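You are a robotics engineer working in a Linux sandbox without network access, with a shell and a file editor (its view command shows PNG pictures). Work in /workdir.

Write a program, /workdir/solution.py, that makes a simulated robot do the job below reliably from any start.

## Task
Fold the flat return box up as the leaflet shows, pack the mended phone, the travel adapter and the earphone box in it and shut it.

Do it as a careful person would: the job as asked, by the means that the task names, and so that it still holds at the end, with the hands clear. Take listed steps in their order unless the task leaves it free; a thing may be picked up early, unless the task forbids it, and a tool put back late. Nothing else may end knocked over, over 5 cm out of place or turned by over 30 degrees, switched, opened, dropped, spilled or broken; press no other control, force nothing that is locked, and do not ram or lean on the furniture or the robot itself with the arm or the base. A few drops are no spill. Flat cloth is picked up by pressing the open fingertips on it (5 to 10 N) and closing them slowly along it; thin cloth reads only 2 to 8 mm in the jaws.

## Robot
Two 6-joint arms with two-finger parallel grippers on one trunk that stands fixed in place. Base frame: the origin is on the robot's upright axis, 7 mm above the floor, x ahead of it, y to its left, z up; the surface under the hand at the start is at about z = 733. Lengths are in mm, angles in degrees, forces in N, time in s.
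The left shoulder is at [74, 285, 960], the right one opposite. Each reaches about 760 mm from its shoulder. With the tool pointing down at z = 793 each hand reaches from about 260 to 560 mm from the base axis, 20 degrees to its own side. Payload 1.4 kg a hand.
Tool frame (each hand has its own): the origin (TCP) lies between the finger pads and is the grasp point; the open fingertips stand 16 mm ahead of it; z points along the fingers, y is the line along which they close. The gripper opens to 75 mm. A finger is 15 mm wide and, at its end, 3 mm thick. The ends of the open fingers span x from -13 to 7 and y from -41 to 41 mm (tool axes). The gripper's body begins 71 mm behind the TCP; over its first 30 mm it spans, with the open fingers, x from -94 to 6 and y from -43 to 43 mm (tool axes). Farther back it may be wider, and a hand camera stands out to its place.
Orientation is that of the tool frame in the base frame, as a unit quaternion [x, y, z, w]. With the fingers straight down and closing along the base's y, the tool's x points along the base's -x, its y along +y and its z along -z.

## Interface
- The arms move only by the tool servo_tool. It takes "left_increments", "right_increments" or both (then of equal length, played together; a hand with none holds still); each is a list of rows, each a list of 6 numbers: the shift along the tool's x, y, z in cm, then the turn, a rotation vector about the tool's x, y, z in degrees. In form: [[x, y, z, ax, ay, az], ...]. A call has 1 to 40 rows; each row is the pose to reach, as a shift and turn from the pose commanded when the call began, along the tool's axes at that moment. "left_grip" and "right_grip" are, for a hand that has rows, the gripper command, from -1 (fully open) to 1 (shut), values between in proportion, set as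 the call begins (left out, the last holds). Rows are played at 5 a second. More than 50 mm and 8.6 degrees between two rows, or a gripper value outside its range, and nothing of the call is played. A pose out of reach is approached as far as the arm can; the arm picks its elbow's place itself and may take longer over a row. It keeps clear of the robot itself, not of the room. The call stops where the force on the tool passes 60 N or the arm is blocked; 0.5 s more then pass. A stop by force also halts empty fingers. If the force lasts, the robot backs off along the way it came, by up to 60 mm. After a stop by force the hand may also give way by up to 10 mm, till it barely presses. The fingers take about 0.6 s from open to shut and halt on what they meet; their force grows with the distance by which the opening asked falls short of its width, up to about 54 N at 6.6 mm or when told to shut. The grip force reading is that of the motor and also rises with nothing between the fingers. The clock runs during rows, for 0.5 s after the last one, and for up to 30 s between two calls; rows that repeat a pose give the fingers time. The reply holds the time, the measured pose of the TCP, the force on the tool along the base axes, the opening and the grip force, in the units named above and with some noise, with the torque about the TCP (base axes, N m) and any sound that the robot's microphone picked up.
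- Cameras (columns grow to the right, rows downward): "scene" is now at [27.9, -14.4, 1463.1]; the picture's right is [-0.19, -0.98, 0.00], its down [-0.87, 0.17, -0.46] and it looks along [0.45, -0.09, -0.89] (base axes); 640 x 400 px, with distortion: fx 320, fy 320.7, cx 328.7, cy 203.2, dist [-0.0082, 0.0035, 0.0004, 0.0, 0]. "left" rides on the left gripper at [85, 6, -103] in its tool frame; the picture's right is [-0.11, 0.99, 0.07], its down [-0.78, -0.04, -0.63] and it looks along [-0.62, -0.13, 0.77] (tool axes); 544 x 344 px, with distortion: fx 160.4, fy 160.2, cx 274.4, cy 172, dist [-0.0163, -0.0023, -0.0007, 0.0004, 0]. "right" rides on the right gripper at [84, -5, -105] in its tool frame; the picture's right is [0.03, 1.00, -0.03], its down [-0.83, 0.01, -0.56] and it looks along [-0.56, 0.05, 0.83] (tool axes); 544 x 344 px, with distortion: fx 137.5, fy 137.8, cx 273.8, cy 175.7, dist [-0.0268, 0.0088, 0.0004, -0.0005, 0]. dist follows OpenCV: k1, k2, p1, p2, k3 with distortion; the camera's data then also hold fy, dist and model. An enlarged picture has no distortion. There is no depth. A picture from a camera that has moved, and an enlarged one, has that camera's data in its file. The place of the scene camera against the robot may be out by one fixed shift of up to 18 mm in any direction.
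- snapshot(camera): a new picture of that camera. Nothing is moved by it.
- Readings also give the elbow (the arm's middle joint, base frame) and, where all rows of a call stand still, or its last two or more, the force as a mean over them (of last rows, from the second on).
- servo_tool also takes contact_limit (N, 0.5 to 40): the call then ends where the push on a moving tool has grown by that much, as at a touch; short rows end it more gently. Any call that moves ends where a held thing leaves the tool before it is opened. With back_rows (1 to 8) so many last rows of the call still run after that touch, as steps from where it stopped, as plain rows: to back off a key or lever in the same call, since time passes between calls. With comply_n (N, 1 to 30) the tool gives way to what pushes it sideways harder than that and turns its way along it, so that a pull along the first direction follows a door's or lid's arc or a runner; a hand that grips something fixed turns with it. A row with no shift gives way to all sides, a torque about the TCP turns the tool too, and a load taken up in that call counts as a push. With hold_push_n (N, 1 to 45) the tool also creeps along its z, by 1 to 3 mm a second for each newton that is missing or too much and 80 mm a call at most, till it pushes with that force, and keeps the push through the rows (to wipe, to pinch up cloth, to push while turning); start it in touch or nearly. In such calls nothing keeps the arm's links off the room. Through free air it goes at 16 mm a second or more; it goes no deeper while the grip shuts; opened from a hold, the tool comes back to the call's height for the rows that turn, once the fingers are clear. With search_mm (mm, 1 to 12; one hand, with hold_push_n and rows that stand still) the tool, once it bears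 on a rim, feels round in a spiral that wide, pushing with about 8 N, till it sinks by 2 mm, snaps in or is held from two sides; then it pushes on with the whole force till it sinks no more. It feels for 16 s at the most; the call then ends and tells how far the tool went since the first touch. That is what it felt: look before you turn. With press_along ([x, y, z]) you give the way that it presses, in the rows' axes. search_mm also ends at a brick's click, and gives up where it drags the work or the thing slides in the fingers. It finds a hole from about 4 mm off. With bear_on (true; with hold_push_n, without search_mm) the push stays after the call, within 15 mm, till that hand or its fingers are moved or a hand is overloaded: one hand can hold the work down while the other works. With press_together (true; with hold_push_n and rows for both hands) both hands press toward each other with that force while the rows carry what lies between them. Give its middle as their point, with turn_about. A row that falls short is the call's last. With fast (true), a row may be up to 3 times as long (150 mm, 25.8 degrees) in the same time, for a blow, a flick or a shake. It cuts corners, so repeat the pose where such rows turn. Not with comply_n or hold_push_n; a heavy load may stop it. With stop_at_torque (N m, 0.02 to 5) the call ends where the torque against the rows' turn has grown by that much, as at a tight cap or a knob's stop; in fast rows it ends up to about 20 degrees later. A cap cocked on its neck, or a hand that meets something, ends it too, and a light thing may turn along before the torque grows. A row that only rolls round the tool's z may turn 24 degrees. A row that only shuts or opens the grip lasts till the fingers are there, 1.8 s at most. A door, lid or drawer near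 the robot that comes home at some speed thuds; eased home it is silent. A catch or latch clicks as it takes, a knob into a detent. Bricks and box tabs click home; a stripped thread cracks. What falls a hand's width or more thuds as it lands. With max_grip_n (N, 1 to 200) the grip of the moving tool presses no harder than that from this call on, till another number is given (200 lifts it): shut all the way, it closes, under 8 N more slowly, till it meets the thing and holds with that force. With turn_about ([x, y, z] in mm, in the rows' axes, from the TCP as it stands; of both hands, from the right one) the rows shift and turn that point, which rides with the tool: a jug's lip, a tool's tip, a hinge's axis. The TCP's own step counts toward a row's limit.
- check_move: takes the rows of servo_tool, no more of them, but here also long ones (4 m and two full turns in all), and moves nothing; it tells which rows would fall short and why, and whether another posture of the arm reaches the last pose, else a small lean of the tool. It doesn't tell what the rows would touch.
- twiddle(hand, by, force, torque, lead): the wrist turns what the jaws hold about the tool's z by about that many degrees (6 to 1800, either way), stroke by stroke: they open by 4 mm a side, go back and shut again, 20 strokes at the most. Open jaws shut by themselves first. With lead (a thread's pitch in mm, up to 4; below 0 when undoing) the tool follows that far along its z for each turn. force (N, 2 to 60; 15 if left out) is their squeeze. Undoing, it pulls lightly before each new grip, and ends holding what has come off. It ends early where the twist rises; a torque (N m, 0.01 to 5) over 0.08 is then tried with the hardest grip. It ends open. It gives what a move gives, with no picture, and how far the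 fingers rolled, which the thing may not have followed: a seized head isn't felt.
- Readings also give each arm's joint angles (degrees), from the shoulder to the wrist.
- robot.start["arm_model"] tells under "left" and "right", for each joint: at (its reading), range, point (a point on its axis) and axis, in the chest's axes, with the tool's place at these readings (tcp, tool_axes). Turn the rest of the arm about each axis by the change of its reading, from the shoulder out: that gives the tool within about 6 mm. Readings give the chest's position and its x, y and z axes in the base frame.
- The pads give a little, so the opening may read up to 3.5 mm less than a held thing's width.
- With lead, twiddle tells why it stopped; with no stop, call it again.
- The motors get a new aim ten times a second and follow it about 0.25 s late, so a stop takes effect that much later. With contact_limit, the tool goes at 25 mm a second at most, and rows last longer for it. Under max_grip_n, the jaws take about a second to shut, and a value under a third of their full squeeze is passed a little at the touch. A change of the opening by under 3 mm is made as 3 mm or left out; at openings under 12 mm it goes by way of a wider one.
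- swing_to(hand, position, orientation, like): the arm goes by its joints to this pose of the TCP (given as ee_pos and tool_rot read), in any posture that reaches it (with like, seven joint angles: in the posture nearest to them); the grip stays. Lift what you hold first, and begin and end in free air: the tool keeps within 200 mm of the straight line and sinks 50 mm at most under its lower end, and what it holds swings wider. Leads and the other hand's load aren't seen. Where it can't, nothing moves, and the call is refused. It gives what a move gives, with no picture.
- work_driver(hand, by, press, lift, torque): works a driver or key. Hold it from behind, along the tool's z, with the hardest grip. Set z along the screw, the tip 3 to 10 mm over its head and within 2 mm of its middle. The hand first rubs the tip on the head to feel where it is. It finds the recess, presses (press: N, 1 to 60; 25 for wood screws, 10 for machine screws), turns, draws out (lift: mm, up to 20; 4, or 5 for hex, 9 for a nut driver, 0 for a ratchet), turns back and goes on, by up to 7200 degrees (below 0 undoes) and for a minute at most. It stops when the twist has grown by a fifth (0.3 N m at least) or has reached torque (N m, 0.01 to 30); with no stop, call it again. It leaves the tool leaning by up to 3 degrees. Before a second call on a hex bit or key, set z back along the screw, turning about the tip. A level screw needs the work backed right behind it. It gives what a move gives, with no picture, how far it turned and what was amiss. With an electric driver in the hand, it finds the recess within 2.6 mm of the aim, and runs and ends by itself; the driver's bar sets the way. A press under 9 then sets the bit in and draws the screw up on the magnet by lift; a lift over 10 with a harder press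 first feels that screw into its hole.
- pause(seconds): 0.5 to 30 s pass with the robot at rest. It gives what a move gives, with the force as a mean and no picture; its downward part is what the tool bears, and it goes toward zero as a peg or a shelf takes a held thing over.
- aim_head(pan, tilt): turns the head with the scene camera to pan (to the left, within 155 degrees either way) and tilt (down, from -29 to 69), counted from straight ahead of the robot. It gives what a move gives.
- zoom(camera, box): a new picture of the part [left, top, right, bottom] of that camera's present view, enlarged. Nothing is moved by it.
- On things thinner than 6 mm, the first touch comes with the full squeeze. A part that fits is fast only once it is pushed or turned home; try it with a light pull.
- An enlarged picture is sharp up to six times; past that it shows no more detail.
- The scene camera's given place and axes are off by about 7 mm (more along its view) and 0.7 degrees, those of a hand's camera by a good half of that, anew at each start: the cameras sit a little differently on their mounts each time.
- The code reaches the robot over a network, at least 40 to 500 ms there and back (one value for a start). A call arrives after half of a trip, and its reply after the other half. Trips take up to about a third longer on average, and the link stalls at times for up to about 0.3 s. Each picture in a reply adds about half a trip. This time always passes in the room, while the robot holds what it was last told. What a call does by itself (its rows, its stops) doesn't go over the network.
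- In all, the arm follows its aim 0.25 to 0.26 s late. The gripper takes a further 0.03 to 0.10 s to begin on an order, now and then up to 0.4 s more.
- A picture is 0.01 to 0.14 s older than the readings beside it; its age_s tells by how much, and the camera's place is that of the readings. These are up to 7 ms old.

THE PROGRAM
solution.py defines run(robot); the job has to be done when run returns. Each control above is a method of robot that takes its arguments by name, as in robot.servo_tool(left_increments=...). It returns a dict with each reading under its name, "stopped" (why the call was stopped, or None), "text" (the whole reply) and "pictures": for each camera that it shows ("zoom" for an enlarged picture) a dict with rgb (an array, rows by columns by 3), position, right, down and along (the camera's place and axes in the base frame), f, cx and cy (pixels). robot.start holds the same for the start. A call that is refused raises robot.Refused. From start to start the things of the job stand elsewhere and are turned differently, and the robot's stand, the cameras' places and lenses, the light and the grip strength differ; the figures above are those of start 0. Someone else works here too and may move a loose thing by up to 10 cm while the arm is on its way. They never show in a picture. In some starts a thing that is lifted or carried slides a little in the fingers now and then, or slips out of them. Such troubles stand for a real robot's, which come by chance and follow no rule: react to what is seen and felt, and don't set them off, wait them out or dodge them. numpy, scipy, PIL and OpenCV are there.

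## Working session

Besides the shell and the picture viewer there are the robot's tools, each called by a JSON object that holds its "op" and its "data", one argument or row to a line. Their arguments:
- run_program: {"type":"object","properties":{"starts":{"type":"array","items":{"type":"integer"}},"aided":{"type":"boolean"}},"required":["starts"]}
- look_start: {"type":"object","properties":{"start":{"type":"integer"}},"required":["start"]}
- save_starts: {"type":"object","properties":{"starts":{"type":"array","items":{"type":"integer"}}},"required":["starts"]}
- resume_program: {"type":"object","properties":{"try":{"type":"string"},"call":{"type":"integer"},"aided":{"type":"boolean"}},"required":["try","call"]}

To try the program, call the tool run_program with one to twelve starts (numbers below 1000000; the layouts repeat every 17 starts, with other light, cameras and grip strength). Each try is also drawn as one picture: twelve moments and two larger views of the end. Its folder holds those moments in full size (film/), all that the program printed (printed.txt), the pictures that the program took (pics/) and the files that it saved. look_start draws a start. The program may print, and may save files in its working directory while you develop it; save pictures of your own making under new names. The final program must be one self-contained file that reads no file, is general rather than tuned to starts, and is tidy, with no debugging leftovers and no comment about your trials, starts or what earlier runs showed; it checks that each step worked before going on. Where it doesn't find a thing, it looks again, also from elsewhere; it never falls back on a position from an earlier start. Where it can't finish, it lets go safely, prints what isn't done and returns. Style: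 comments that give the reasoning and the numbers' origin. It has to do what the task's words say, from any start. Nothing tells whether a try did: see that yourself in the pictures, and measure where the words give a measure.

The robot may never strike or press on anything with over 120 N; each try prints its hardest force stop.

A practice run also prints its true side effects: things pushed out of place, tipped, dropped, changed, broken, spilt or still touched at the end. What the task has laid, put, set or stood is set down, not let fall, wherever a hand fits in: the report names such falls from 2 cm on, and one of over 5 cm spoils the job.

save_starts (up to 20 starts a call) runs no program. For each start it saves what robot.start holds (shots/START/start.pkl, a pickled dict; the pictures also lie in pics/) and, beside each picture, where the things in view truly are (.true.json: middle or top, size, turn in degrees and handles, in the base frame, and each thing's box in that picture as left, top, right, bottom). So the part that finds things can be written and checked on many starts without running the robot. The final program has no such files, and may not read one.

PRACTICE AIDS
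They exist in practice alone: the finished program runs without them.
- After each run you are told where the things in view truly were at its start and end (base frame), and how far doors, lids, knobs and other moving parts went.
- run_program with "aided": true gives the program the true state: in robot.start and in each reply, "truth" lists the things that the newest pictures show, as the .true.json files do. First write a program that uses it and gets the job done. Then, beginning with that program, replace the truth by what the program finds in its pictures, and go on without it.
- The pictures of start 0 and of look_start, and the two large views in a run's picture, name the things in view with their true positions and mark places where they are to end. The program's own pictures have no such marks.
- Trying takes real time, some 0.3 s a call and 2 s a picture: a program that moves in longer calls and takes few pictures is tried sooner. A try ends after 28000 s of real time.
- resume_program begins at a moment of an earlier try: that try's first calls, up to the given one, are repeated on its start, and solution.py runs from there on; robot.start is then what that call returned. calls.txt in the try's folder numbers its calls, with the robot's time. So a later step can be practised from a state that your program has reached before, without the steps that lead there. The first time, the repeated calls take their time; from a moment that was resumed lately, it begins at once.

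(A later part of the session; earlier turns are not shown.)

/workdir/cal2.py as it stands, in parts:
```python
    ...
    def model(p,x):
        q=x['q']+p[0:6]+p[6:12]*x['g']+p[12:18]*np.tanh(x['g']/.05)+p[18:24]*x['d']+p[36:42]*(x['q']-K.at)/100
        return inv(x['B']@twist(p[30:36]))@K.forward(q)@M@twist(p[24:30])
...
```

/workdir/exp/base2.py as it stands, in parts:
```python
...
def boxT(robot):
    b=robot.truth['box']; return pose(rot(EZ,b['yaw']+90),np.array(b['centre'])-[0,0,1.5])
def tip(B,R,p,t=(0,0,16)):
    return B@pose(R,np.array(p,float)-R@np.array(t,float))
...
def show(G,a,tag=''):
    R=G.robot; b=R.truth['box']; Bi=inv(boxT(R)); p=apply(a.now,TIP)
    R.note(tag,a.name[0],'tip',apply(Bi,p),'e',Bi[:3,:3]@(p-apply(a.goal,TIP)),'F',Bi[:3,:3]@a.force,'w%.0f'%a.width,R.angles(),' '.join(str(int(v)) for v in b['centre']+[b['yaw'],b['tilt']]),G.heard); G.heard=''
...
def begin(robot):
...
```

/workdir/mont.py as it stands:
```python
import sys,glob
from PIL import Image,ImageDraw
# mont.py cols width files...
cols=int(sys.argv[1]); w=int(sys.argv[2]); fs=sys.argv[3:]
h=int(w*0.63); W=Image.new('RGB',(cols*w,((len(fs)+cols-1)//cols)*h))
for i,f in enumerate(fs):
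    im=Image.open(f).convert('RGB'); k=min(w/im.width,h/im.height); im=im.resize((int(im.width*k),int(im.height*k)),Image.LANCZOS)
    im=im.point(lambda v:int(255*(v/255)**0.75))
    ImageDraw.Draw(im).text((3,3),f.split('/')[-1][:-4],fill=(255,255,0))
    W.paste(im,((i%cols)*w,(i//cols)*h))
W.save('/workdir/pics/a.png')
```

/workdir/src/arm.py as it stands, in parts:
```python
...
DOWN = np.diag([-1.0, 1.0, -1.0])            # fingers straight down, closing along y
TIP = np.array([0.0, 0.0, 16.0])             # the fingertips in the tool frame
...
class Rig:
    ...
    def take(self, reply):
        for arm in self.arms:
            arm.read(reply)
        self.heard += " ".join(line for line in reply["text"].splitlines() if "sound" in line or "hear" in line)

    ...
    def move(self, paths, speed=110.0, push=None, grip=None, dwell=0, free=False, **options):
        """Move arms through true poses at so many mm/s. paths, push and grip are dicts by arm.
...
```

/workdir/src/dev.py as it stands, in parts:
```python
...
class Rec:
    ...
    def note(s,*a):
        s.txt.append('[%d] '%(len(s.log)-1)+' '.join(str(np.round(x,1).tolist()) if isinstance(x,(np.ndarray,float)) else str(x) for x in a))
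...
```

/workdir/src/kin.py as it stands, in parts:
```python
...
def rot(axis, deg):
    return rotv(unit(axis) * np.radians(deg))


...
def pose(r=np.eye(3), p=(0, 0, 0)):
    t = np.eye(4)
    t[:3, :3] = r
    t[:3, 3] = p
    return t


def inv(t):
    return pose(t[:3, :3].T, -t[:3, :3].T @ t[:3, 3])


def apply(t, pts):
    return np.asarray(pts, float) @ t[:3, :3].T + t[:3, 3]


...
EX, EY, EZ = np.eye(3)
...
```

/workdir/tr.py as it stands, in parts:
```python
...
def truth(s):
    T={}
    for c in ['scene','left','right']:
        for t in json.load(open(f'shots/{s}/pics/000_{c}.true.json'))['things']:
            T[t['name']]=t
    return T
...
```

View /workdir/pics/a.png

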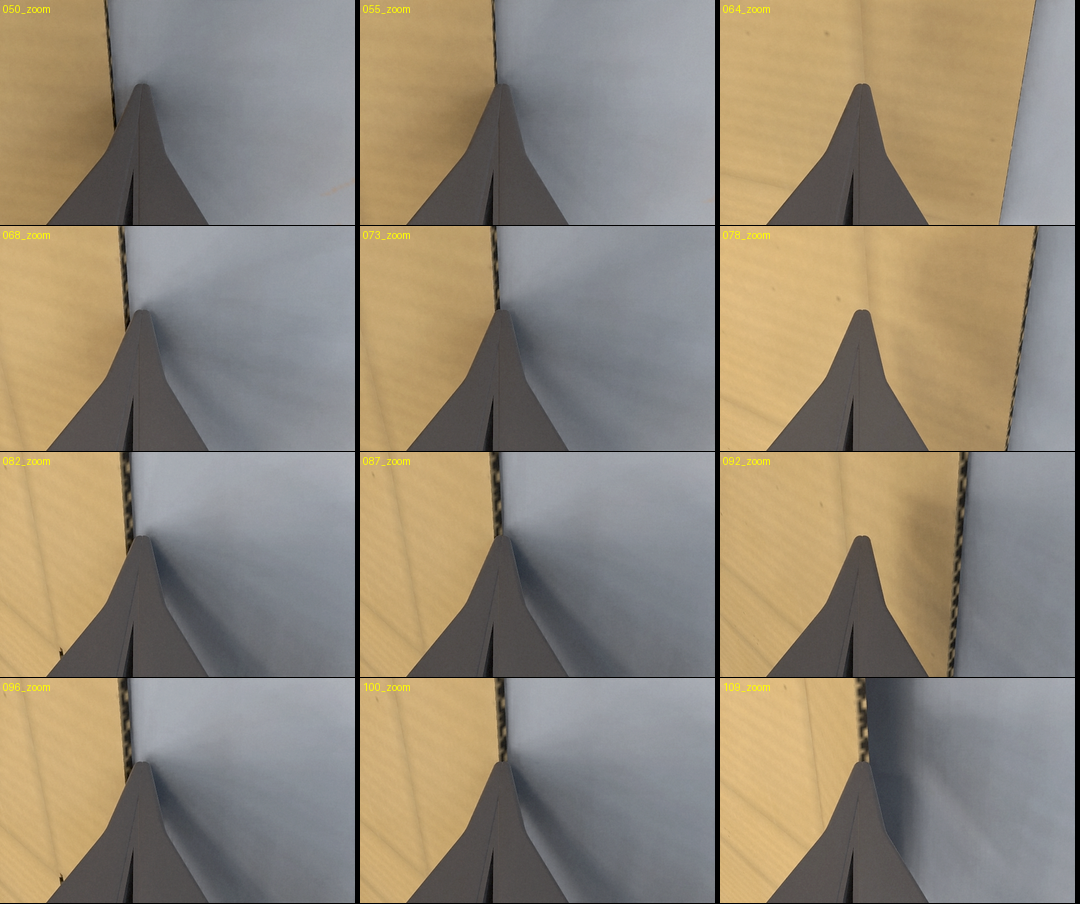

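```bash
cd /workdir; cat > exp/e4.py <<'E'

def main(robot):
    G=begin(robot); B=boxT(robot); L,R=G.arms
    RR=rot(EX,35)@DOWN
    def pic(): robot.zoom(camera='left',box=[170,90,380,223])
    G.move({R:tip(B,RR,(0,-10,40)),L:tip(B,rot(EX,-20)@DOWN,(0,148,90))},dwell=1)
    G.move({R:tip(B,RR,(0,-10,1))},speed=40)
    G.move({R:R.now},push={R:(0,3,-28)},dwell=1);show(G,R)
    RL=rot(EX,-15)@DOWN; F=12
    G.move({L:tip(B,RL,(0,145,30))},push={L:(0,0,0)})
    G.move({L:tip(B,RL,(0,145,-3))},speed=40,dwell=1);show(G,L)
    for i in range(2):
        G.move({L:pose(np.eye(3),(0,-2,0))@L.now},push={L:(0,-4,-1.5)},dwell=2);show(G,L)
    G.move({L:L.now},push={L:(0,-F,-1.5)},dwell=1);show(G,L)
    p0=apply(inv(B)@L.now,TIP); c=np.array([p0[0],p0[1]-49,p0[2]])
    def P(a,r=49,t=15): return tip(B,rot(EX,-t)@DOWN,c+rot(EX,a)@(0,r,0))
    As=np.arange(5,46,5)
    G.move({L:[P(a) for a in As]},push={L:[rot(EX,a)@(0,-F*(1-a/75),1.5) for a in As]});show(G,L); pic()
    G.move({L:P(45)},push={L:(0,0,0)});show(G,L)
    G.move({L:P(25,70)},speed=30);show(G,L,'rel'); pic()
    G.take(robot.pause(seconds=10)); show(G,L,'rel')
    for top in (70,90,110,130,150,170):
        a0=robot.truth['left side']['now']
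        G.move({L:[P(a0,75,30),P(max(4,a0-25),60,45),P(max(5,a0-25),38,45)]},speed=60);show(G,L,'in')
        As=np.linspace(max(5,a0-25),top,12)
        G.move({L:[P(a,38,np.clip(45-(a-50)*.5,10,45)) for a in As]},push={L:[rot(EX,a)@(0,0,2.5*(a>a0)) for a in As]},dwell=2);show(G,L,top); pic()
        G.move({L:[P(top-25,45,15),P(top-45,75,15)]},push={L:(0,0,0)},speed=50);show(G,L,'rel')
        G.take(robot.pause(seconds=10)); show(G,L,'rel')
E
cat > mk.sh <<'E'
#!/bin/bash
cd /workdir
cat src/kin.py src/model.py src/arm.py src/dev.py exp/base2.py "$@" > /workdir/solution.py
python3 -m py_compile /workdir/solution.py
E
cat > sh.sh <<'E'
#!/bin/bash
cd /workdir; d=$(ls -d runs/*|tail -1); echo $d; cat $d/notes.txt; python3 mont.py ${1:-4} ${2:-360} $d/pics/*zoom.png
E
chmod +x sh.sh; ./mk.sh exp/e4.py runs/009_start4/ck_cal.txt
```

```text
(no output)
```

{"op": "resume_program", "data": {
  "try": "009_start4",
  "call": 31,
  "aided": true
}}

```text
start 4: the program ran to its end; ended at 237 s after 44 calls; force stops 0; side effects: pb box is still touched; picture: runs/010_start4/film.png
truly, at the start (base frame, mm): flat return box middle [418.0, -38.0, 739.0], turned -88.0 degrees; mended phone middle [517.0, 209.0, 746.0], turned -16.0 degrees; flat return box inside top [419.0, -38.0, 741.0], turned -88.0 degrees; travel adapter middle [469.0, -274.0, 749.0], turned 77.0 degrees; earphone box middle [380.0, -263.0, 748.0], turned -22.0 degrees; flat return box left front ear middle [316.0, 74.0, 739.0], turned to -0.0 degrees (shut 90.0, open 0.0); flat return box inner wall middle [266.0, -43.0, 739.0], turned to -0.0 degrees (shut 90.0, open 0.0); flat return box right front ear middle [324.0, -157.0, 739.0], turned to -0.0 degrees (shut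 90.0, open 0.0); flat return box wall top middle [294.0, -42.0, 739.0], turned to -0.0 degrees (shut 90.0, open 0.0); flat return box front wall middle [322.0, -41.0, 739.0], turned to -0.0 degrees (shut 90.0, open 0.0); flat return box right side middle [422.0, -154.0, 739.0], turned to 0.0 degrees (shut 90.0, open 0.0); flat return box left side middle [414.0, 78.0, 739.0], turned to 0.0 degrees (shut 90.0, open 0.0); flat return box right back ear middle [518.0, -151.0, 739.0], turned to 0.0 degrees (shut 90.0, open 0.0); blue charging lead middle [332.0, 285.0, 740.0]; narrow blue plug middle [436.0, 229.0, 742.0], turned -76.0 degrees; flat return box left back ear middle [509.0, 81.0, 739.0], turned to 0.0 degrees (shut 90.0, open 0.0)
truly, at the end (base frame, mm): flat return box middle [418.0, -38.0, 739.0], turned -88.0 degrees; mended phone middle [517.0, 209.0, 746.0], turned -16.0 degrees; flat return box inside top [420.0, -37.0, 741.0], turned -88.0 degrees; travel adapter middle [469.0, -274.0, 749.0], turned 77.0 degrees; earphone box middle [380.0, -263.0, 748.0], turned -22.0 degrees; flat return box front wall middle [322.0, -41.0, 739.0], turned to 0.0 degrees (shut 90.0, open 0.0); flat return box right side middle [422.0, -154.0, 739.0], turned to 0.0 degrees (shut 90.0, open 0.0); flat return box left side middle [414.0, 79.0, 740.0], turned to 1.0 degrees (shut 90.0, open 0.0); flat return box back wall middle [514.0, -34.0, 739.0], turned to 0.0 degrees (shut 90.0, open 0.0); flat return box wall top middle [294.0, -42.0, 739.0], turned to -0.0 degrees (shut 90.0, open 0.0); flat return box right front ear middle [325.0, -157.0, 739.0], turned to 0.0 degrees (shut 90.0, open 0.0); flat return box left front ear middle [317.0, 75.0, 740.0],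 turned to 0.0 degrees (shut 90.0, open 0.0); flat return box right back ear middle [518.0, -150.0, 739.0], turned to 0.0 degrees (shut 90.0, open 0.0); flat return box left back ear middle [510.0, 82.0, 740.0], turned to 0.0 degrees (shut 90.0, open 0.0); flat return box inner wall middle [266.0, -43.0, 739.0], turned to -0.0 degrees (shut 90.0, open 0.0); flat return box lid middle [605.0, -31.0, 739.0], turned to -0.0 degrees (shut 90.0, open 0.0)
truly, parts that move: flat return box left front ear turns from 90 (shut) to 0 (open) degrees: -0 at the start, -0 to -0 on the way, 0 at the end; flat return box inner wall turns from 90 (shut) to 0 (open) degrees: -0 at the start, -0 to -0 on the way, -0 at the end; flat return box right front ear turns from 90 (shut) to 0 (open) degrees: -0 at the start, -0 to -0 on the way, 0 at the end; flat return box wall top turns from 90 (shut) to 0 (open) degrees: -0 at the start, -0 to -0 on the way, -0 at the end; flat return box front wall turns from 90 (shut) to 0 (open) degrees: -0 at the start, -0 to -0 on the way, 0 at the end; flat return box right side turns from 90 (shut) to 0 (open) degrees: 0 at the start, 0 to 0 on the way, 0 at the end; flat return box left side turns from 90 (shut) to 0 (open) degrees: 0 at the start, 0 to 1.3 on the way, 1 at the end; flat return box right back ear turns from 90 (shut) to 0 (open) degrees: 0 at the start, 0 to 0 on the way, 0 at the end
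```

```bash
/workdir/sh.sh
```

```text
runs/010_start4
[3]  r tip [-4.7, -11.2, -1.7] e [-1.1, -2.1, -4.8] F [0.4, -2.3, 22.4] w0  418 -38 739 -88 0 
[5]  l tip [-1.4, 147.0, -3.0] e [-1.3, 1.9, -0.0] F [1.0, 1.6, 6.4] w0  418 -38 739 -88 0 
[6]  l tip [-1.8, 145.7, -2.7] e [-0.2, 0.7, 0.3] F [-1.8, 6.4, 3.5] w0  418 -38 739 -88 0 
[7]  l tip [-2.2, 142.7, -2.6] e [-0.2, -1.1, 0.1] F [-2.3, 3.8, 2.0] w0  418 -38 739 -88 0 
[8]  l tip [-3.2, 140.1, -1.9] e [-0.9, -2.6, 0.7] F [-2.3, 12.3, 1.3] w0  418 -38 739 -88 0 
[9]  l tip [1.4, 102.9, 36.6] e [4.7, -22.9, 3.8] F [-0.1, 0.4, -0.6] w0  418 -38 739 -88 0 
[11]  l tip [-2.6, 120.5, 34.3] e [0.7, -5.3, 1.5] F [0.4, 1.1, -0.7] w0  418 -38 739 -88 0 
[12] rel l tip [-5.3, 154.8, 25.8] e [-2.0, 0.2, -1.9] F [2.5, -0.2, 0.1] w0  418 -38 739 -88 0 
[14] rel l tip [-4.8, 154.8, 26.2] e [-1.5, 0.1, -1.5] F [2.0, -0.7, -1.0] w0  418 -38 739 -88 0 
[15] in l tip [0.0, 142.7, -1.3] e [3.3, 13.7, -2.7] F [-2.4, 7.7, 5.1] w0  418 -38 739 -88 0 
[16] 70 l tip [-1.6, 91.6, 42.7] e [1.6, -12.5, 8.9] F [0.9, -0.3, -0.1] w0 ls=1 418 -38 739 -88 0 
[18] rel l tip [-2.1, 156.4, 29.1] e [1.1, -2.7, -0.7] F [2.2, -1.0, -1.0] w0 ls=1 418 -38 739 -88 0 
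[19] rel l tip [-2.3, 156.6, 29.0] e [1.0, -2.5, -0.8] F [1.4, -0.5, -1.5] w0 ls=1 418 -38 739 -88 0 
[20] in l tip [1.4, 142.6, -1.3] e [4.7, 13.6, -2.7] F [-1.1, 7.5, 5.6] w0 ls=1 418 -38 739 -88 0 
[21] 90 l tip [-2.8, 77.3, 41.6] e [0.4, -13.9, 5.5] F [-2.9, 1.0, 0.3] w0 ls=1 418 -38 739 -88 0 
[23] rel l tip [-5.7, 142.0, 50.1] e [-2.5, -2.2, -1.0] F [1.6, -0.1, -1.2] w0 ls=1 418 -38 739 -88 0 
[24] rel l tip [-6.4, 142.6, 49.9] e [-3.2, -1.6, -1.2] F [2.2, -0.5, -0.5] w0 ls=1 418 -38 739 -88 0 
[25] in l tip [0.6, 142.4, -1.1] e [3.8, 13.4, -2.5] F [-1.7, 8.5, 4.5] w0  418 -38 739 -88 0 
[26] 110 l tip [-2.4, 63.4, 36.5] e [0.9, -14.8, 2.7] F [-2.3, 0.8, -0.7] w0 ls=1 418 -38 739 -88 0 
[28] rel l tip [-4.6, 119.5, 66.2] e [-1.3, -3.4, 0.1] F [1.7, -0.4, -1.0] w0 ls=1 418 -38 739 -88 0 
[29] rel l tip [-5.6, 120.2, 66.2] e [-2.3, -2.7, 0.1] F [1.4, -1.0, -0.7] w0 ls=1 418 -38 739 -88 0 
[30] in l tip [-0.4, 142.6, -1.3] e [2.9, 13.6, -2.7] F [-2.6, 7.4, 5.2] w0 ls=1 418 -38 739 -88 0 
[31] 130 l tip [-2.4, 57.5, 24.6] e [0.8, -9.3, -2.7] F [-2.0, 1.8, 0.9] w0 ls=1 418 -38 739 -88 0 
[33] rel l tip [-3.6, 96.8, 72.3] e [-0.3, -0.9, -0.6] F [2.4, -1.8, -0.8] w0 ls=1 418 -38 739 -88 0 
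[34] rel l tip [-4.9, 97.6, 72.3] e [-1.7, -0.2, -0.5] F [2.4, -1.4, -0.9] w0 ls=1 418 -38 739 -88 0 
[35] in l tip [0.5, 142.4, -1.3] e [3.7, 13.4, -2.7] F [-2.6, 7.3, 3.8] w0 ls=1 418 -38 739 -88 0 
[36] 150 l tip [0.3, 51.8, 10.8] e [3.6, -6.5, -6.4] F [-2.7, 1.1, 0.1] w0 ls=1 418 -38 739 -88 0 
[38] rel l tip [-2.2, 70.3, 71.0] e [1.0, -1.4, 0.5] F [1.0, -0.8, -1.1] w0 ls=1 418 -38 739 -88 0 
[39] rel l tip [-3.7, 71.0, 71.3] e [-0.4, -0.8, 0.7] F [0.4, 0.2, -1.0] w0 ls=1 418 -38 739 -88 0 
[40] in l tip [0.5, 142.5, -1.1] e [3.7, 13.5, -2.5] F [-2.6, 7.7, 4.2] w0 ls=1 418 -38 739 -88 0 
[41] 170 l tip [0.2, 52.6, -0.9] e [3.4, -1.1, -5.6] F [-2.0, 1.9, 2.3] w0 ls=1 418 -38 739 -88 0 
[43] rel l tip [-0.7, 49.2, 59.8] e [2.5, 1.0, 0.3] F [-0.4, 0.3, -1.5] w0 ls=1 418 -38 739 -88 0 
[44] rel l tip [-2.8, 49.1, 59.9] e [0.4, 0.9, 0.3] F [0.4, 0.8, -1.0] w0 ls=1 418 -38 739 -88 0 
```

View /workdir/pics/a.png

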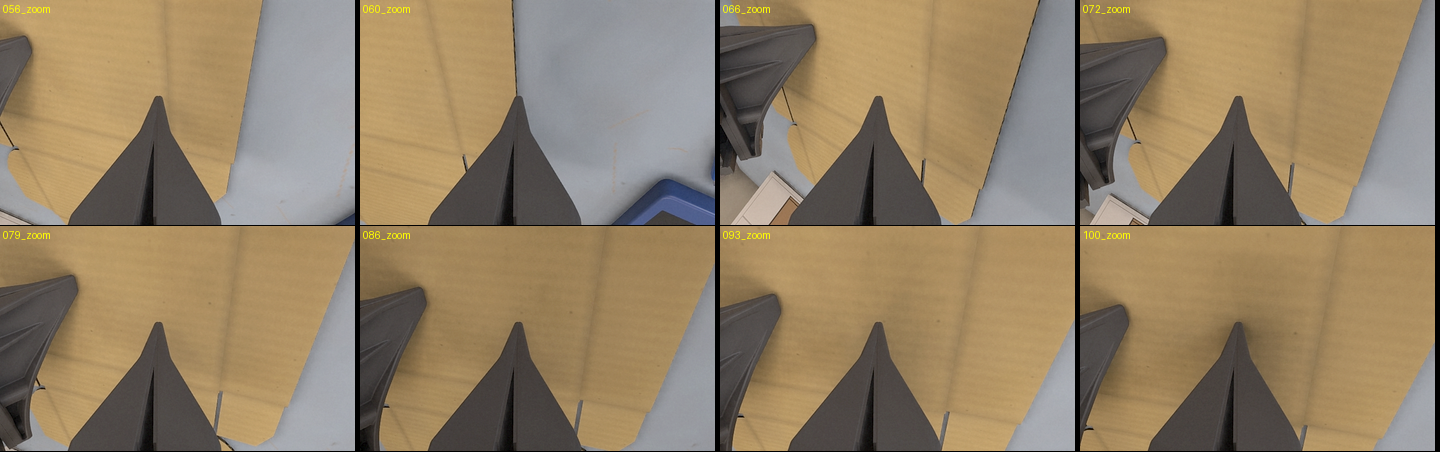

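```bash
cd /workdir; cat > exp/e4.py <<'E'

def main(robot):
    G=begin(robot); B=boxT(robot); L,R=G.arms
    RR=rot(EX,35)@DOWN; ang=lambda:robot.truth['left side']['now']
    def pic(): robot.zoom(camera='left',box=[170,90,380,223])
    G.move({R:tip(B,RR,(0,-10,40)),L:tip(B,rot(EX,-20)@DOWN,(0,148,90))},dwell=1)
    G.move({R:tip(B,RR,(0,-10,1))},speed=40)
    G.move({R:R.now},push={R:(0,8,-42)},dwell=1);show(G,R)
    RL=rot(EX,-25)@DOWN; F=18
    G.move({L:tip(B,RL,(0,145,30))},push={L:(0,0,0)})
    G.move({L:tip(B,RL,(0,145,-3))},speed=40,dwell=1)
    for i in range(2):
        G.move({L:pose(np.eye(3),(0,-2,0))@L.now},push={L:(0,-4,-1.5)},dwell=2)
    G.move({L:L.now},push={L:(0,-F,-1.5)},dwell=1);show(G,L)
    p0=apply(inv(B)@L.now,TIP); c=np.array([p0[0],p0[1]-49,p0[2]])
    def P(a,r=49,t=25): return tip(B,rot(EX,-t)@DOWN,c+rot(EX,a)@(0,r,0))
    for a in range(8,73,8):
        G.move({L:[P(a-4),P(a)]},push={L:[rot(EX,b)@(0,-F,min(4,b*.25)) for b in (a-4,a)]})
        robot.note(a,ang(),rot(EX,-ang())@L.force)
        if ang()<a-20: return
    pic()
    G.move({L:P(a)},push={L:(0,0,0)});show(G,L)
    G.move({L:P(50,75)},speed=30);show(G,L,'rel'); pic()
    c[1]=91.5
    for top in (90,110,130,150,170):
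        a0=ang()
        if a0<15: return
        G.move({L:[P(a0,75,30),P(max(4,a0-25),60,45),P(max(5,a0-25),38,45)]},speed=60)
        As=np.linspace(max(5,a0-25),top,12)
        G.move({L:[P(a,38,np.clip(45-(a-50)*.5,10,45)) for a in As]},push={L:[rot(EX,a)@(0,0,4*(a>a0)) for a in As]},dwell=2);show(G,L,top); pic()
        G.move({L:[P(top-25,45,15),P(top-45,75,15)]},push={L:(0,0,0)},speed=50);a1=ang()
        G.take(robot.pause(seconds=20)); robot.note('rel',a1,ang())
E
./mk.sh exp/e4.py runs/009_start4/ck_cal.txt
```

```text
(no output)
```

{"op": "resume_program", "data": {
  "try": "009_start4",
  "call": 31,
  "aided": true
}}

```text
start 4: the program ran to its end; ended at 100 s after 11 calls; force stops 0; side effects: pb box is still touched; picture: runs/011_start4/film.png
truly, at the start (base frame, mm): flat return box middle [418.0, -38.0, 739.0], turned -88.0 degrees; mended phone middle [517.0, 209.0, 746.0], turned -16.0 degrees; flat return box inside top [419.0, -38.0, 741.0], turned -88.0 degrees; travel adapter middle [469.0, -274.0, 749.0], turned 77.0 degrees; earphone box middle [380.0, -263.0, 748.0], turned -22.0 degrees; flat return box left front ear middle [316.0, 74.0, 739.0], turned to -0.0 degrees (shut 90.0, open 0.0); flat return box inner wall middle [266.0, -43.0, 739.0], turned to -0.0 degrees (shut 90.0, open 0.0); flat return box right front ear middle [324.0, -157.0, 739.0], turned to -0.0 degrees (shut 90.0, open 0.0); flat return box wall top middle [294.0, -42.0, 739.0], turned to -0.0 degrees (shut 90.0, open 0.0); flat return box front wall middle [322.0, -41.0, 739.0], turned to -0.0 degrees (shut 90.0, open 0.0); flat return box right side middle [422.0, -154.0, 739.0], turned to 0.0 degrees (shut 90.0, open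 0.0); flat return box left side middle [414.0, 78.0, 739.0], turned to 0.0 degrees (shut 90.0, open 0.0); flat return box right back ear middle [518.0, -151.0, 739.0], turned to 0.0 degrees (shut 90.0, open 0.0); blue charging lead middle [332.0, 285.0, 740.0]; narrow blue plug middle [436.0, 229.0, 742.0], turned -76.0 degrees; flat return box left back ear middle [509.0, 81.0, 739.0], turned to 0.0 degrees (shut 90.0, open 0.0)
truly, at the end (base frame, mm): flat return box middle [418.0, -37.0, 739.0], turned -88.0 degrees; mended phone middle [517.0, 209.0, 746.0], turned -16.0 degrees; flat return box inside top [420.0, -37.0, 741.0], turned -88.0 degrees; travel adapter middle [469.0, -274.0, 749.0], turned 77.0 degrees; earphone box middle [380.0, -263.0, 748.0], turned -22.0 degrees; flat return box front wall middle [322.0, -40.0, 739.0], turned to 0.0 degrees (shut 90.0, open 0.0); flat return box right side middle [422.0, -153.0, 739.0], turned to 0.0 degrees (shut 90.0, open 0.0); flat return box back wall middle [514.0, -33.0, 739.0], turned to 0.0 degrees (shut 90.0, open 0.0); flat return box wall top middle [294.0, -41.0, 739.0], turned to -0.0 degrees (shut 90.0, open 0.0); flat return box right front ear middle [325.0, -156.0, 739.0], turned to 0.0 degrees (shut 90.0, open 0.0); flat return box left side middle [414.0, 79.0, 739.0], turned to 0.0 degrees (shut 90.0, open 0.0); flat return box right back ear middle [518.0, -149.0, 739.0], turned to 0.0 degrees (shut 90.0, open 0.0); flat return box inner wall middle [267.0, -42.0, 739.0], turned to -0.0 degrees (shut 90.0, open 0.0); flat return box left front ear middle [317.0, 76.0, 739.0], turned to 0.0 degrees (shut 90.0, open 0.0); flat return box left back ear middle [510.0, 82.0, 739.0], turned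 to 0.0 degrees (shut 90.0, open 0.0); flat return box lid middle [605.0, -30.0, 739.0], turned to -0.0 degrees (shut 90.0, open 0.0)
truly, parts that move: flat return box left front ear turns from 90 (shut) to 0 (open) degrees: -0 at the start, -0 to -0 on the way, 0 at the end; flat return box inner wall turns from 90 (shut) to 0 (open) degrees: -0 at the start, -0 to -0 on the way, -0 at the end; flat return box right front ear turns from 90 (shut) to 0 (open) degrees: -0 at the start, -0 to -0 on the way, 0 at the end; flat return box wall top turns from 90 (shut) to 0 (open) degrees: -0 at the start, -0 to -0 on the way, -0 at the end; flat return box front wall turns from 90 (shut) to 0 (open) degrees: -0 at the start, -0 to -0 on the way, 0 at the end; flat return box right side turns from 90 (shut) to 0 (open) degrees: 0 at the start, 0 to 0 on the way, 0 at the end; flat return box left side turns from 90 (shut) to 0 (open) degrees: 0 at the start, 0 to 0 on the way, 0 at the end; flat return box right back ear turns from 90 (shut) to 0 (open) degrees: 0 at the start, 0 to 0 on the way, 0 at the end
```

```bash
/workdir/sh.sh
```

```text
runs/011_start4
[3]  r tip [-9.9, -13.7, -8.1] e [-5.8, -3.0, -11.2] F [-0.2, -6.1, 33.8] w0  418 -37 739 -88 0 
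[8]  l tip [-6.7, 48.3, 43.5] e [-3.0, -75.9, 37.1] F [-0.4, 0.7, 0.0] w0  418 -37 739 -88 0 
[9] 8 0.0 [-0.4, -0.1, -0.7]
[10] 16 0.0 [-0.7, 0.0, -0.3]
[11] 24 0.0 [-0.1, 1.2, -1.8]Traceback (most recent call last):
  File "/workdir/mont.py", line 7, in <module>
    im=Image.open(f).convert('RGB'); k=min(w/im.width,h/im.height); im=im.resize((int(im.width*k),int(im.height*k)),Image.LANCZOS)
       ~~~~~~~~~~^^^
    fp = builtins.open(filename, "rb")
FileNotFoundError: [Errno 2] No such file or directory: 'runs/011_start4/pics/*zoom.png'
```

```bash
cd /workdir && cat src/kin.py src/model.py && cat mk.sh sh.sh
```

```text
import numpy as np
import cv2
from scipy.spatial.transform import Rotation


def unit(v):
    v = np.asarray(v, float)
    return v / np.linalg.norm(v)


def rotv(v):
    """Rotation matrix of a rotation vector in radians."""
    return cv2.Rodrigues(np.asarray(v, float).reshape(3, 1))[0]


def rot(axis, deg):
    return rotv(unit(axis) * np.radians(deg))


def rotvec_of(m):
    return Rotation.from_matrix(m).as_rotvec()


def pose(r=np.eye(3), p=(0, 0, 0)):
    t = np.eye(4)
    t[:3, :3] = r
    t[:3, 3] = p
    return t


def inv(t):
    return pose(t[:3, :3].T, -t[:3, :3].T @ t[:3, 3])


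def apply(t, pts):
    return np.asarray(pts, float) @ t[:3, :3].T + t[:3, 3]


def turn_about(axis, point, deg):
    r = rot(axis, deg)
    return pose(r, np.asarray(point, float) - r @ np.asarray(point, float))


def blend(a, b, s):
    return pose(a[:3, :3] @ rotv(s * rotvec_of(a[:3, :3].T @ b[:3, :3])), a[:3, 3] * (1 - s) + b[:3, 3] * s)


def gap(a, b):
    """Distance (mm) and angle (degrees) between two poses."""
    c = (np.trace(a[:3, :3].T @ b[:3, :3]) - 1) / 2
    return np.linalg.norm(a[:3, 3] - b[:3, 3]), np.degrees(np.arccos(np.clip(c, -1, 1)))


EX, EY, EZ = np.eye(3)
REAL = [0, 1, 3, 4, 5, 6]      # the third of the seven joint readings is a dummy


class Kinematics:
    """One arm as robot.start["arm_model"] describes it, in the base frame."""

    def __init__(self, model, chest):
        self.at = np.array(model["at"])[REAL]
        self.range = np.array(model["range"])[REAL]
        self.point = np.array(model["point"])[REAL] + chest
        self.axis = np.array([unit(model["axis"][i]) for i in REAL])
        axes = Rotation.from_matrix(np.array(model["tool_axes"]).T).as_matrix()
        self.tool = pose(axes, np.array(model["tcp"]) + chest)

    def chain(self, q):
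        """Tool pose, and each joint's point and axis, at joint angles q."""
        t, points, axes = np.eye(4), [], []
        for p, a, d in zip(self.point, self.axis, np.radians(q - self.at)):
            points.append(t[:3, :3] @ p + t[:3, 3])
            axes.append(t[:3, :3] @ a)
            r = rotv(a * d)
            t = t @ pose(r, p - r @ p)
        return t @ self.tool, np.array(points), np.array(axes)

    def forward(self, q):
        return self.chain(q)[0]

    def jacobian(self, q):
        t, points, axes = self.chain(q)
        return t, np.vstack([np.cross(axes, t[:3, 3] - points).T, axes.T])

    def inverse(self, target, q):
        """Joint angles near q that give the pose (ranges are not applied), or None."""
        q = np.array(q, float)
        w = np.array([1, 1, 1, 200, 200, 200.0])
        for _ in range(40):
            t, j = self.jacobian(q)
            e = np.r_[target[:3, 3] - t[:3, 3], cv2.Rodrigues(target[:3, :3] @ t[:3, :3].T)[0].ravel()] * w
            if np.abs(e).max() < 0.02:
                return q
            j = j * w[:, None]
            step = np.degrees(np.linalg.solve(j.T @ j + 4.0 * np.eye(6), j.T @ e))
            q += step * min(1.0, 20.0 / np.abs(step).max())
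        return None

    def margin(self, q):
        """Degrees left to the nearest joint stop."""
        return -90.0 if q is None else float(np.minimum(q - self.range[:, 0], self.range[:, 1] - q).min())


# ---------------------------------------------------------------- the box
# Box frame: origin on the table under the middle of the floor panel, x toward the lid, y to the left, z up.
# The die-cut (mm) was measured in enlarged pictures of the flat blank.
CARD = 3.0
HALF_X, HALF_Y, WALL = 71.5, 91.5, 49.2


def _both_halves(points):
    return points + [(x, -y) for x, y in points[::-1]]


def _panels():
    """name: (parent, a point of the crease, the axis of the fold, the flat outline counter-clockwise)."""
    p = {"floor": (None, None, None, _both_halves([(71.5, 91.5), (-71.5, 91.5)])),
         "front": ("floor", (-71.5, 0), EY, _both_halves([(-71.5, 92.8), (-120.7, 92.8)])),
         "top": ("front", (-120.7, 0), EY, _both_halves([(-120.7, 88.6), (-127.4, 88.6)])),
         "inner": ("top", (-127.4, 0), EY, _both_halves([(-127.4, 88.6), (-174.3, 85.6), (-174.3, 67.5), (-177.3, 65.5),
                                                         (-177.3, 35), (-174.3, 33)])),
         "back": ("floor", (71.5, 0), -EY, _both_halves([(121, 91.5), (71.5, 91.5)])),
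         "lid": ("back", (121, 0), -EY, _both_halves([(253.5, 87.2), (121, 87.2)])),
         "flap": ("lid", (253.5, 0), -EY, _both_halves([(293.5, 72), (253.5, 82)]))}
    for s, side in ((1, "left"), (-1, "right")):
        def half(points):
            return [(x, s * y) for x, y in points][::s]
        p[side + " side"] = ("floor", (0, s * 91.5), s * EX, half([(68.5, 91.5), (68.5, 140.6), (-68.5, 140.6), (-68.5, 91.5)]))
        p[side + " front ear"] = (side + " side", (-68.3, 0), EY,
                                  half([(-68.3, 94.7), (-68.3, 138.5), (-108.3, 138.5), (-128, 128.3), (-128, 94.7)]))
        p[side + " back ear"] = (side + " side", (68.3, 0), -EY,
                                 half([(125.3, 94.8), (125.3, 128.4), (105.7, 138.5), (68.3, 138.5), (68.3, 94.8)]))
        p[side + " wing"] = ("lid", (0, s * 87.2), s * EX,
                             half([(247.3, 87.2), (232.5, 127.7), (172.4, 127.7), (156.6, 120), (143.7, 111.5), (135, 103.5),
                                   (129, 94.5), (127.5, 87.2)]))
    return p


PANELS = _panels()
FOLDS = [n for n in PANELS if n != "floor"]
SLOTS = [[(-67, y0), (-67, y1), (-62.3, y1), (-62.3, y0)] for y0, y1 in ((32, 68.6), (-68.6, -32))]


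def panel_poses(angles):
    """Each panel's motion from its place in the flat blank, in the box frame."""
    out = {}
    for name, (parent, point, axis, _) in PANELS.items():
        out[name] = np.eye(4) if parent is None else \
            out[parent] @ turn_about(axis, (*point, CARD / 2), angles.get(name, 0.0))
    return out


def _cut_edges(spacing=4.0):
    """Points along the cut edges of each panel, with their outward normals."""
    out = {}
    outlines = {n: np.array(v[3], np.float32) for n, v in PANELS.items()}
    for name, outline in outlines.items():
        rows = []
        for k, loop in enumerate([outline] + ([np.array(s) for s in SLOTS] if name == "floor" else [])):
            for a, b in zip(loop, np.roll(loop, -1, 0)):
                length = np.linalg.norm(b - a)
                normal = np.array([b[1] - a[1], a[0] - b[0]]) / length
                count = int((length - 3) / spacing)
                for i in range(count):
                    p = a + (b - a) * (0.5 + (i - (count - 1) / 2) * spacing / length)
                    probe = tuple(float(v) for v in p + 0.8 * normal)
                    if k or all(cv2.pointPolygonTest(o, probe, False) < 0 for o in outlines.values()):
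                        rows.append([*p, CARD / 2, *normal, 0])
        out[name] = np.array(rows).reshape(-1, 6)
    return out


CUT_EDGES = _cut_edges()


# ---------------------------------------------------------------- cameras
class View:
    """A picture with its lens and the pose of its camera (x right, y down, z along)."""

    def __init__(self, picture):
        self.rgb = np.asarray(picture["rgb"], np.float32)
        self.f = np.array([picture["f"], picture.get("fy", picture["f"])], float)
        self.centre = np.array([picture["cx"], picture["cy"]], float)
        self.dist = np.array(picture.get("dist", np.zeros(5)), float)
        axes = np.array([picture["right"], picture["down"], picture["along"]], float).T
        self.given = pose(Rotation.from_matrix(axes).as_matrix(), picture["position"])
        self.pose = self.given
        self.size = np.array(self.rgb.shape[1::-1])

    def project(self, points, camera=None):
        """Pixels of points; those behind the camera or far outside its view come out far off the picture."""
        c = apply(inv(self.pose if camera is None else camera), points)
        z = np.maximum(c[..., 2], 1e-3)
        x, y = c[..., 0] / z, c[..., 1] / z
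        k1, k2, p1, p2 = self.dist[:4]
        r2 = np.minimum(x * x + y * y, 6.0)
        k = 1 + k1 * r2 + k2 * r2 * r2
        near = r2 < 6.0
        return np.stack([x * k + near * (2 * p1 * x * y + p2 * (r2 + 2 * x * x)),
                         y * k + near * (2 * p2 * x * y + p1 * (r2 + 2 * y * y))], -1) * self.f + self.centre

    def rays(self, pixels):
        matrix = np.array([[self.f[0], 0, self.centre[0]], [0, self.f[1], self.centre[1]], [0, 0, 1]])
        xy = cv2.undistortPoints(np.asarray(pixels, float).reshape(-1, 1, 2), matrix, self.dist).reshape(-1, 2)
        return np.c_[xy, np.ones(len(xy))] @ self.pose[:3, :3].T

    def on_plane(self, pixels, z):
        d = self.rays(pixels)
        return self.pose[:3, 3] + d * ((z - self.pose[2, 3]) / d[:, 2:])

    def inside(self, pixels, border=2):
        return ((pixels > border) & (pixels < self.size - 1 - border)).all(-1)


def sample(image, pixels):
    p = np.clip(pixels, -10, 3000).astype(np.float32)
    return cv2.remap(image, p[..., 0], p[..., 1], cv2.INTER_LINEAR, borderMode=cv2.BORDER_REPLICATE)


def twist(v):
    """A small motion from three shifts (mm) and three turns (degrees)."""
    return pose(rotv(np.radians(v[3:6])), v[:3])
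#!/bin/bash
cd /workdir
cat src/kin.py src/model.py src/arm.py src/dev.py exp/base2.py "$@" > /workdir/solution.py
python3 -m py_compile /workdir/solution.py
#!/bin/bash
cd /workdir; d=$(ls -d runs/*|tail -1); echo $d; cat $d/notes.txt; python3 mont.py ${1:-4} ${2:-360} $d/pics/*zoom.png
```

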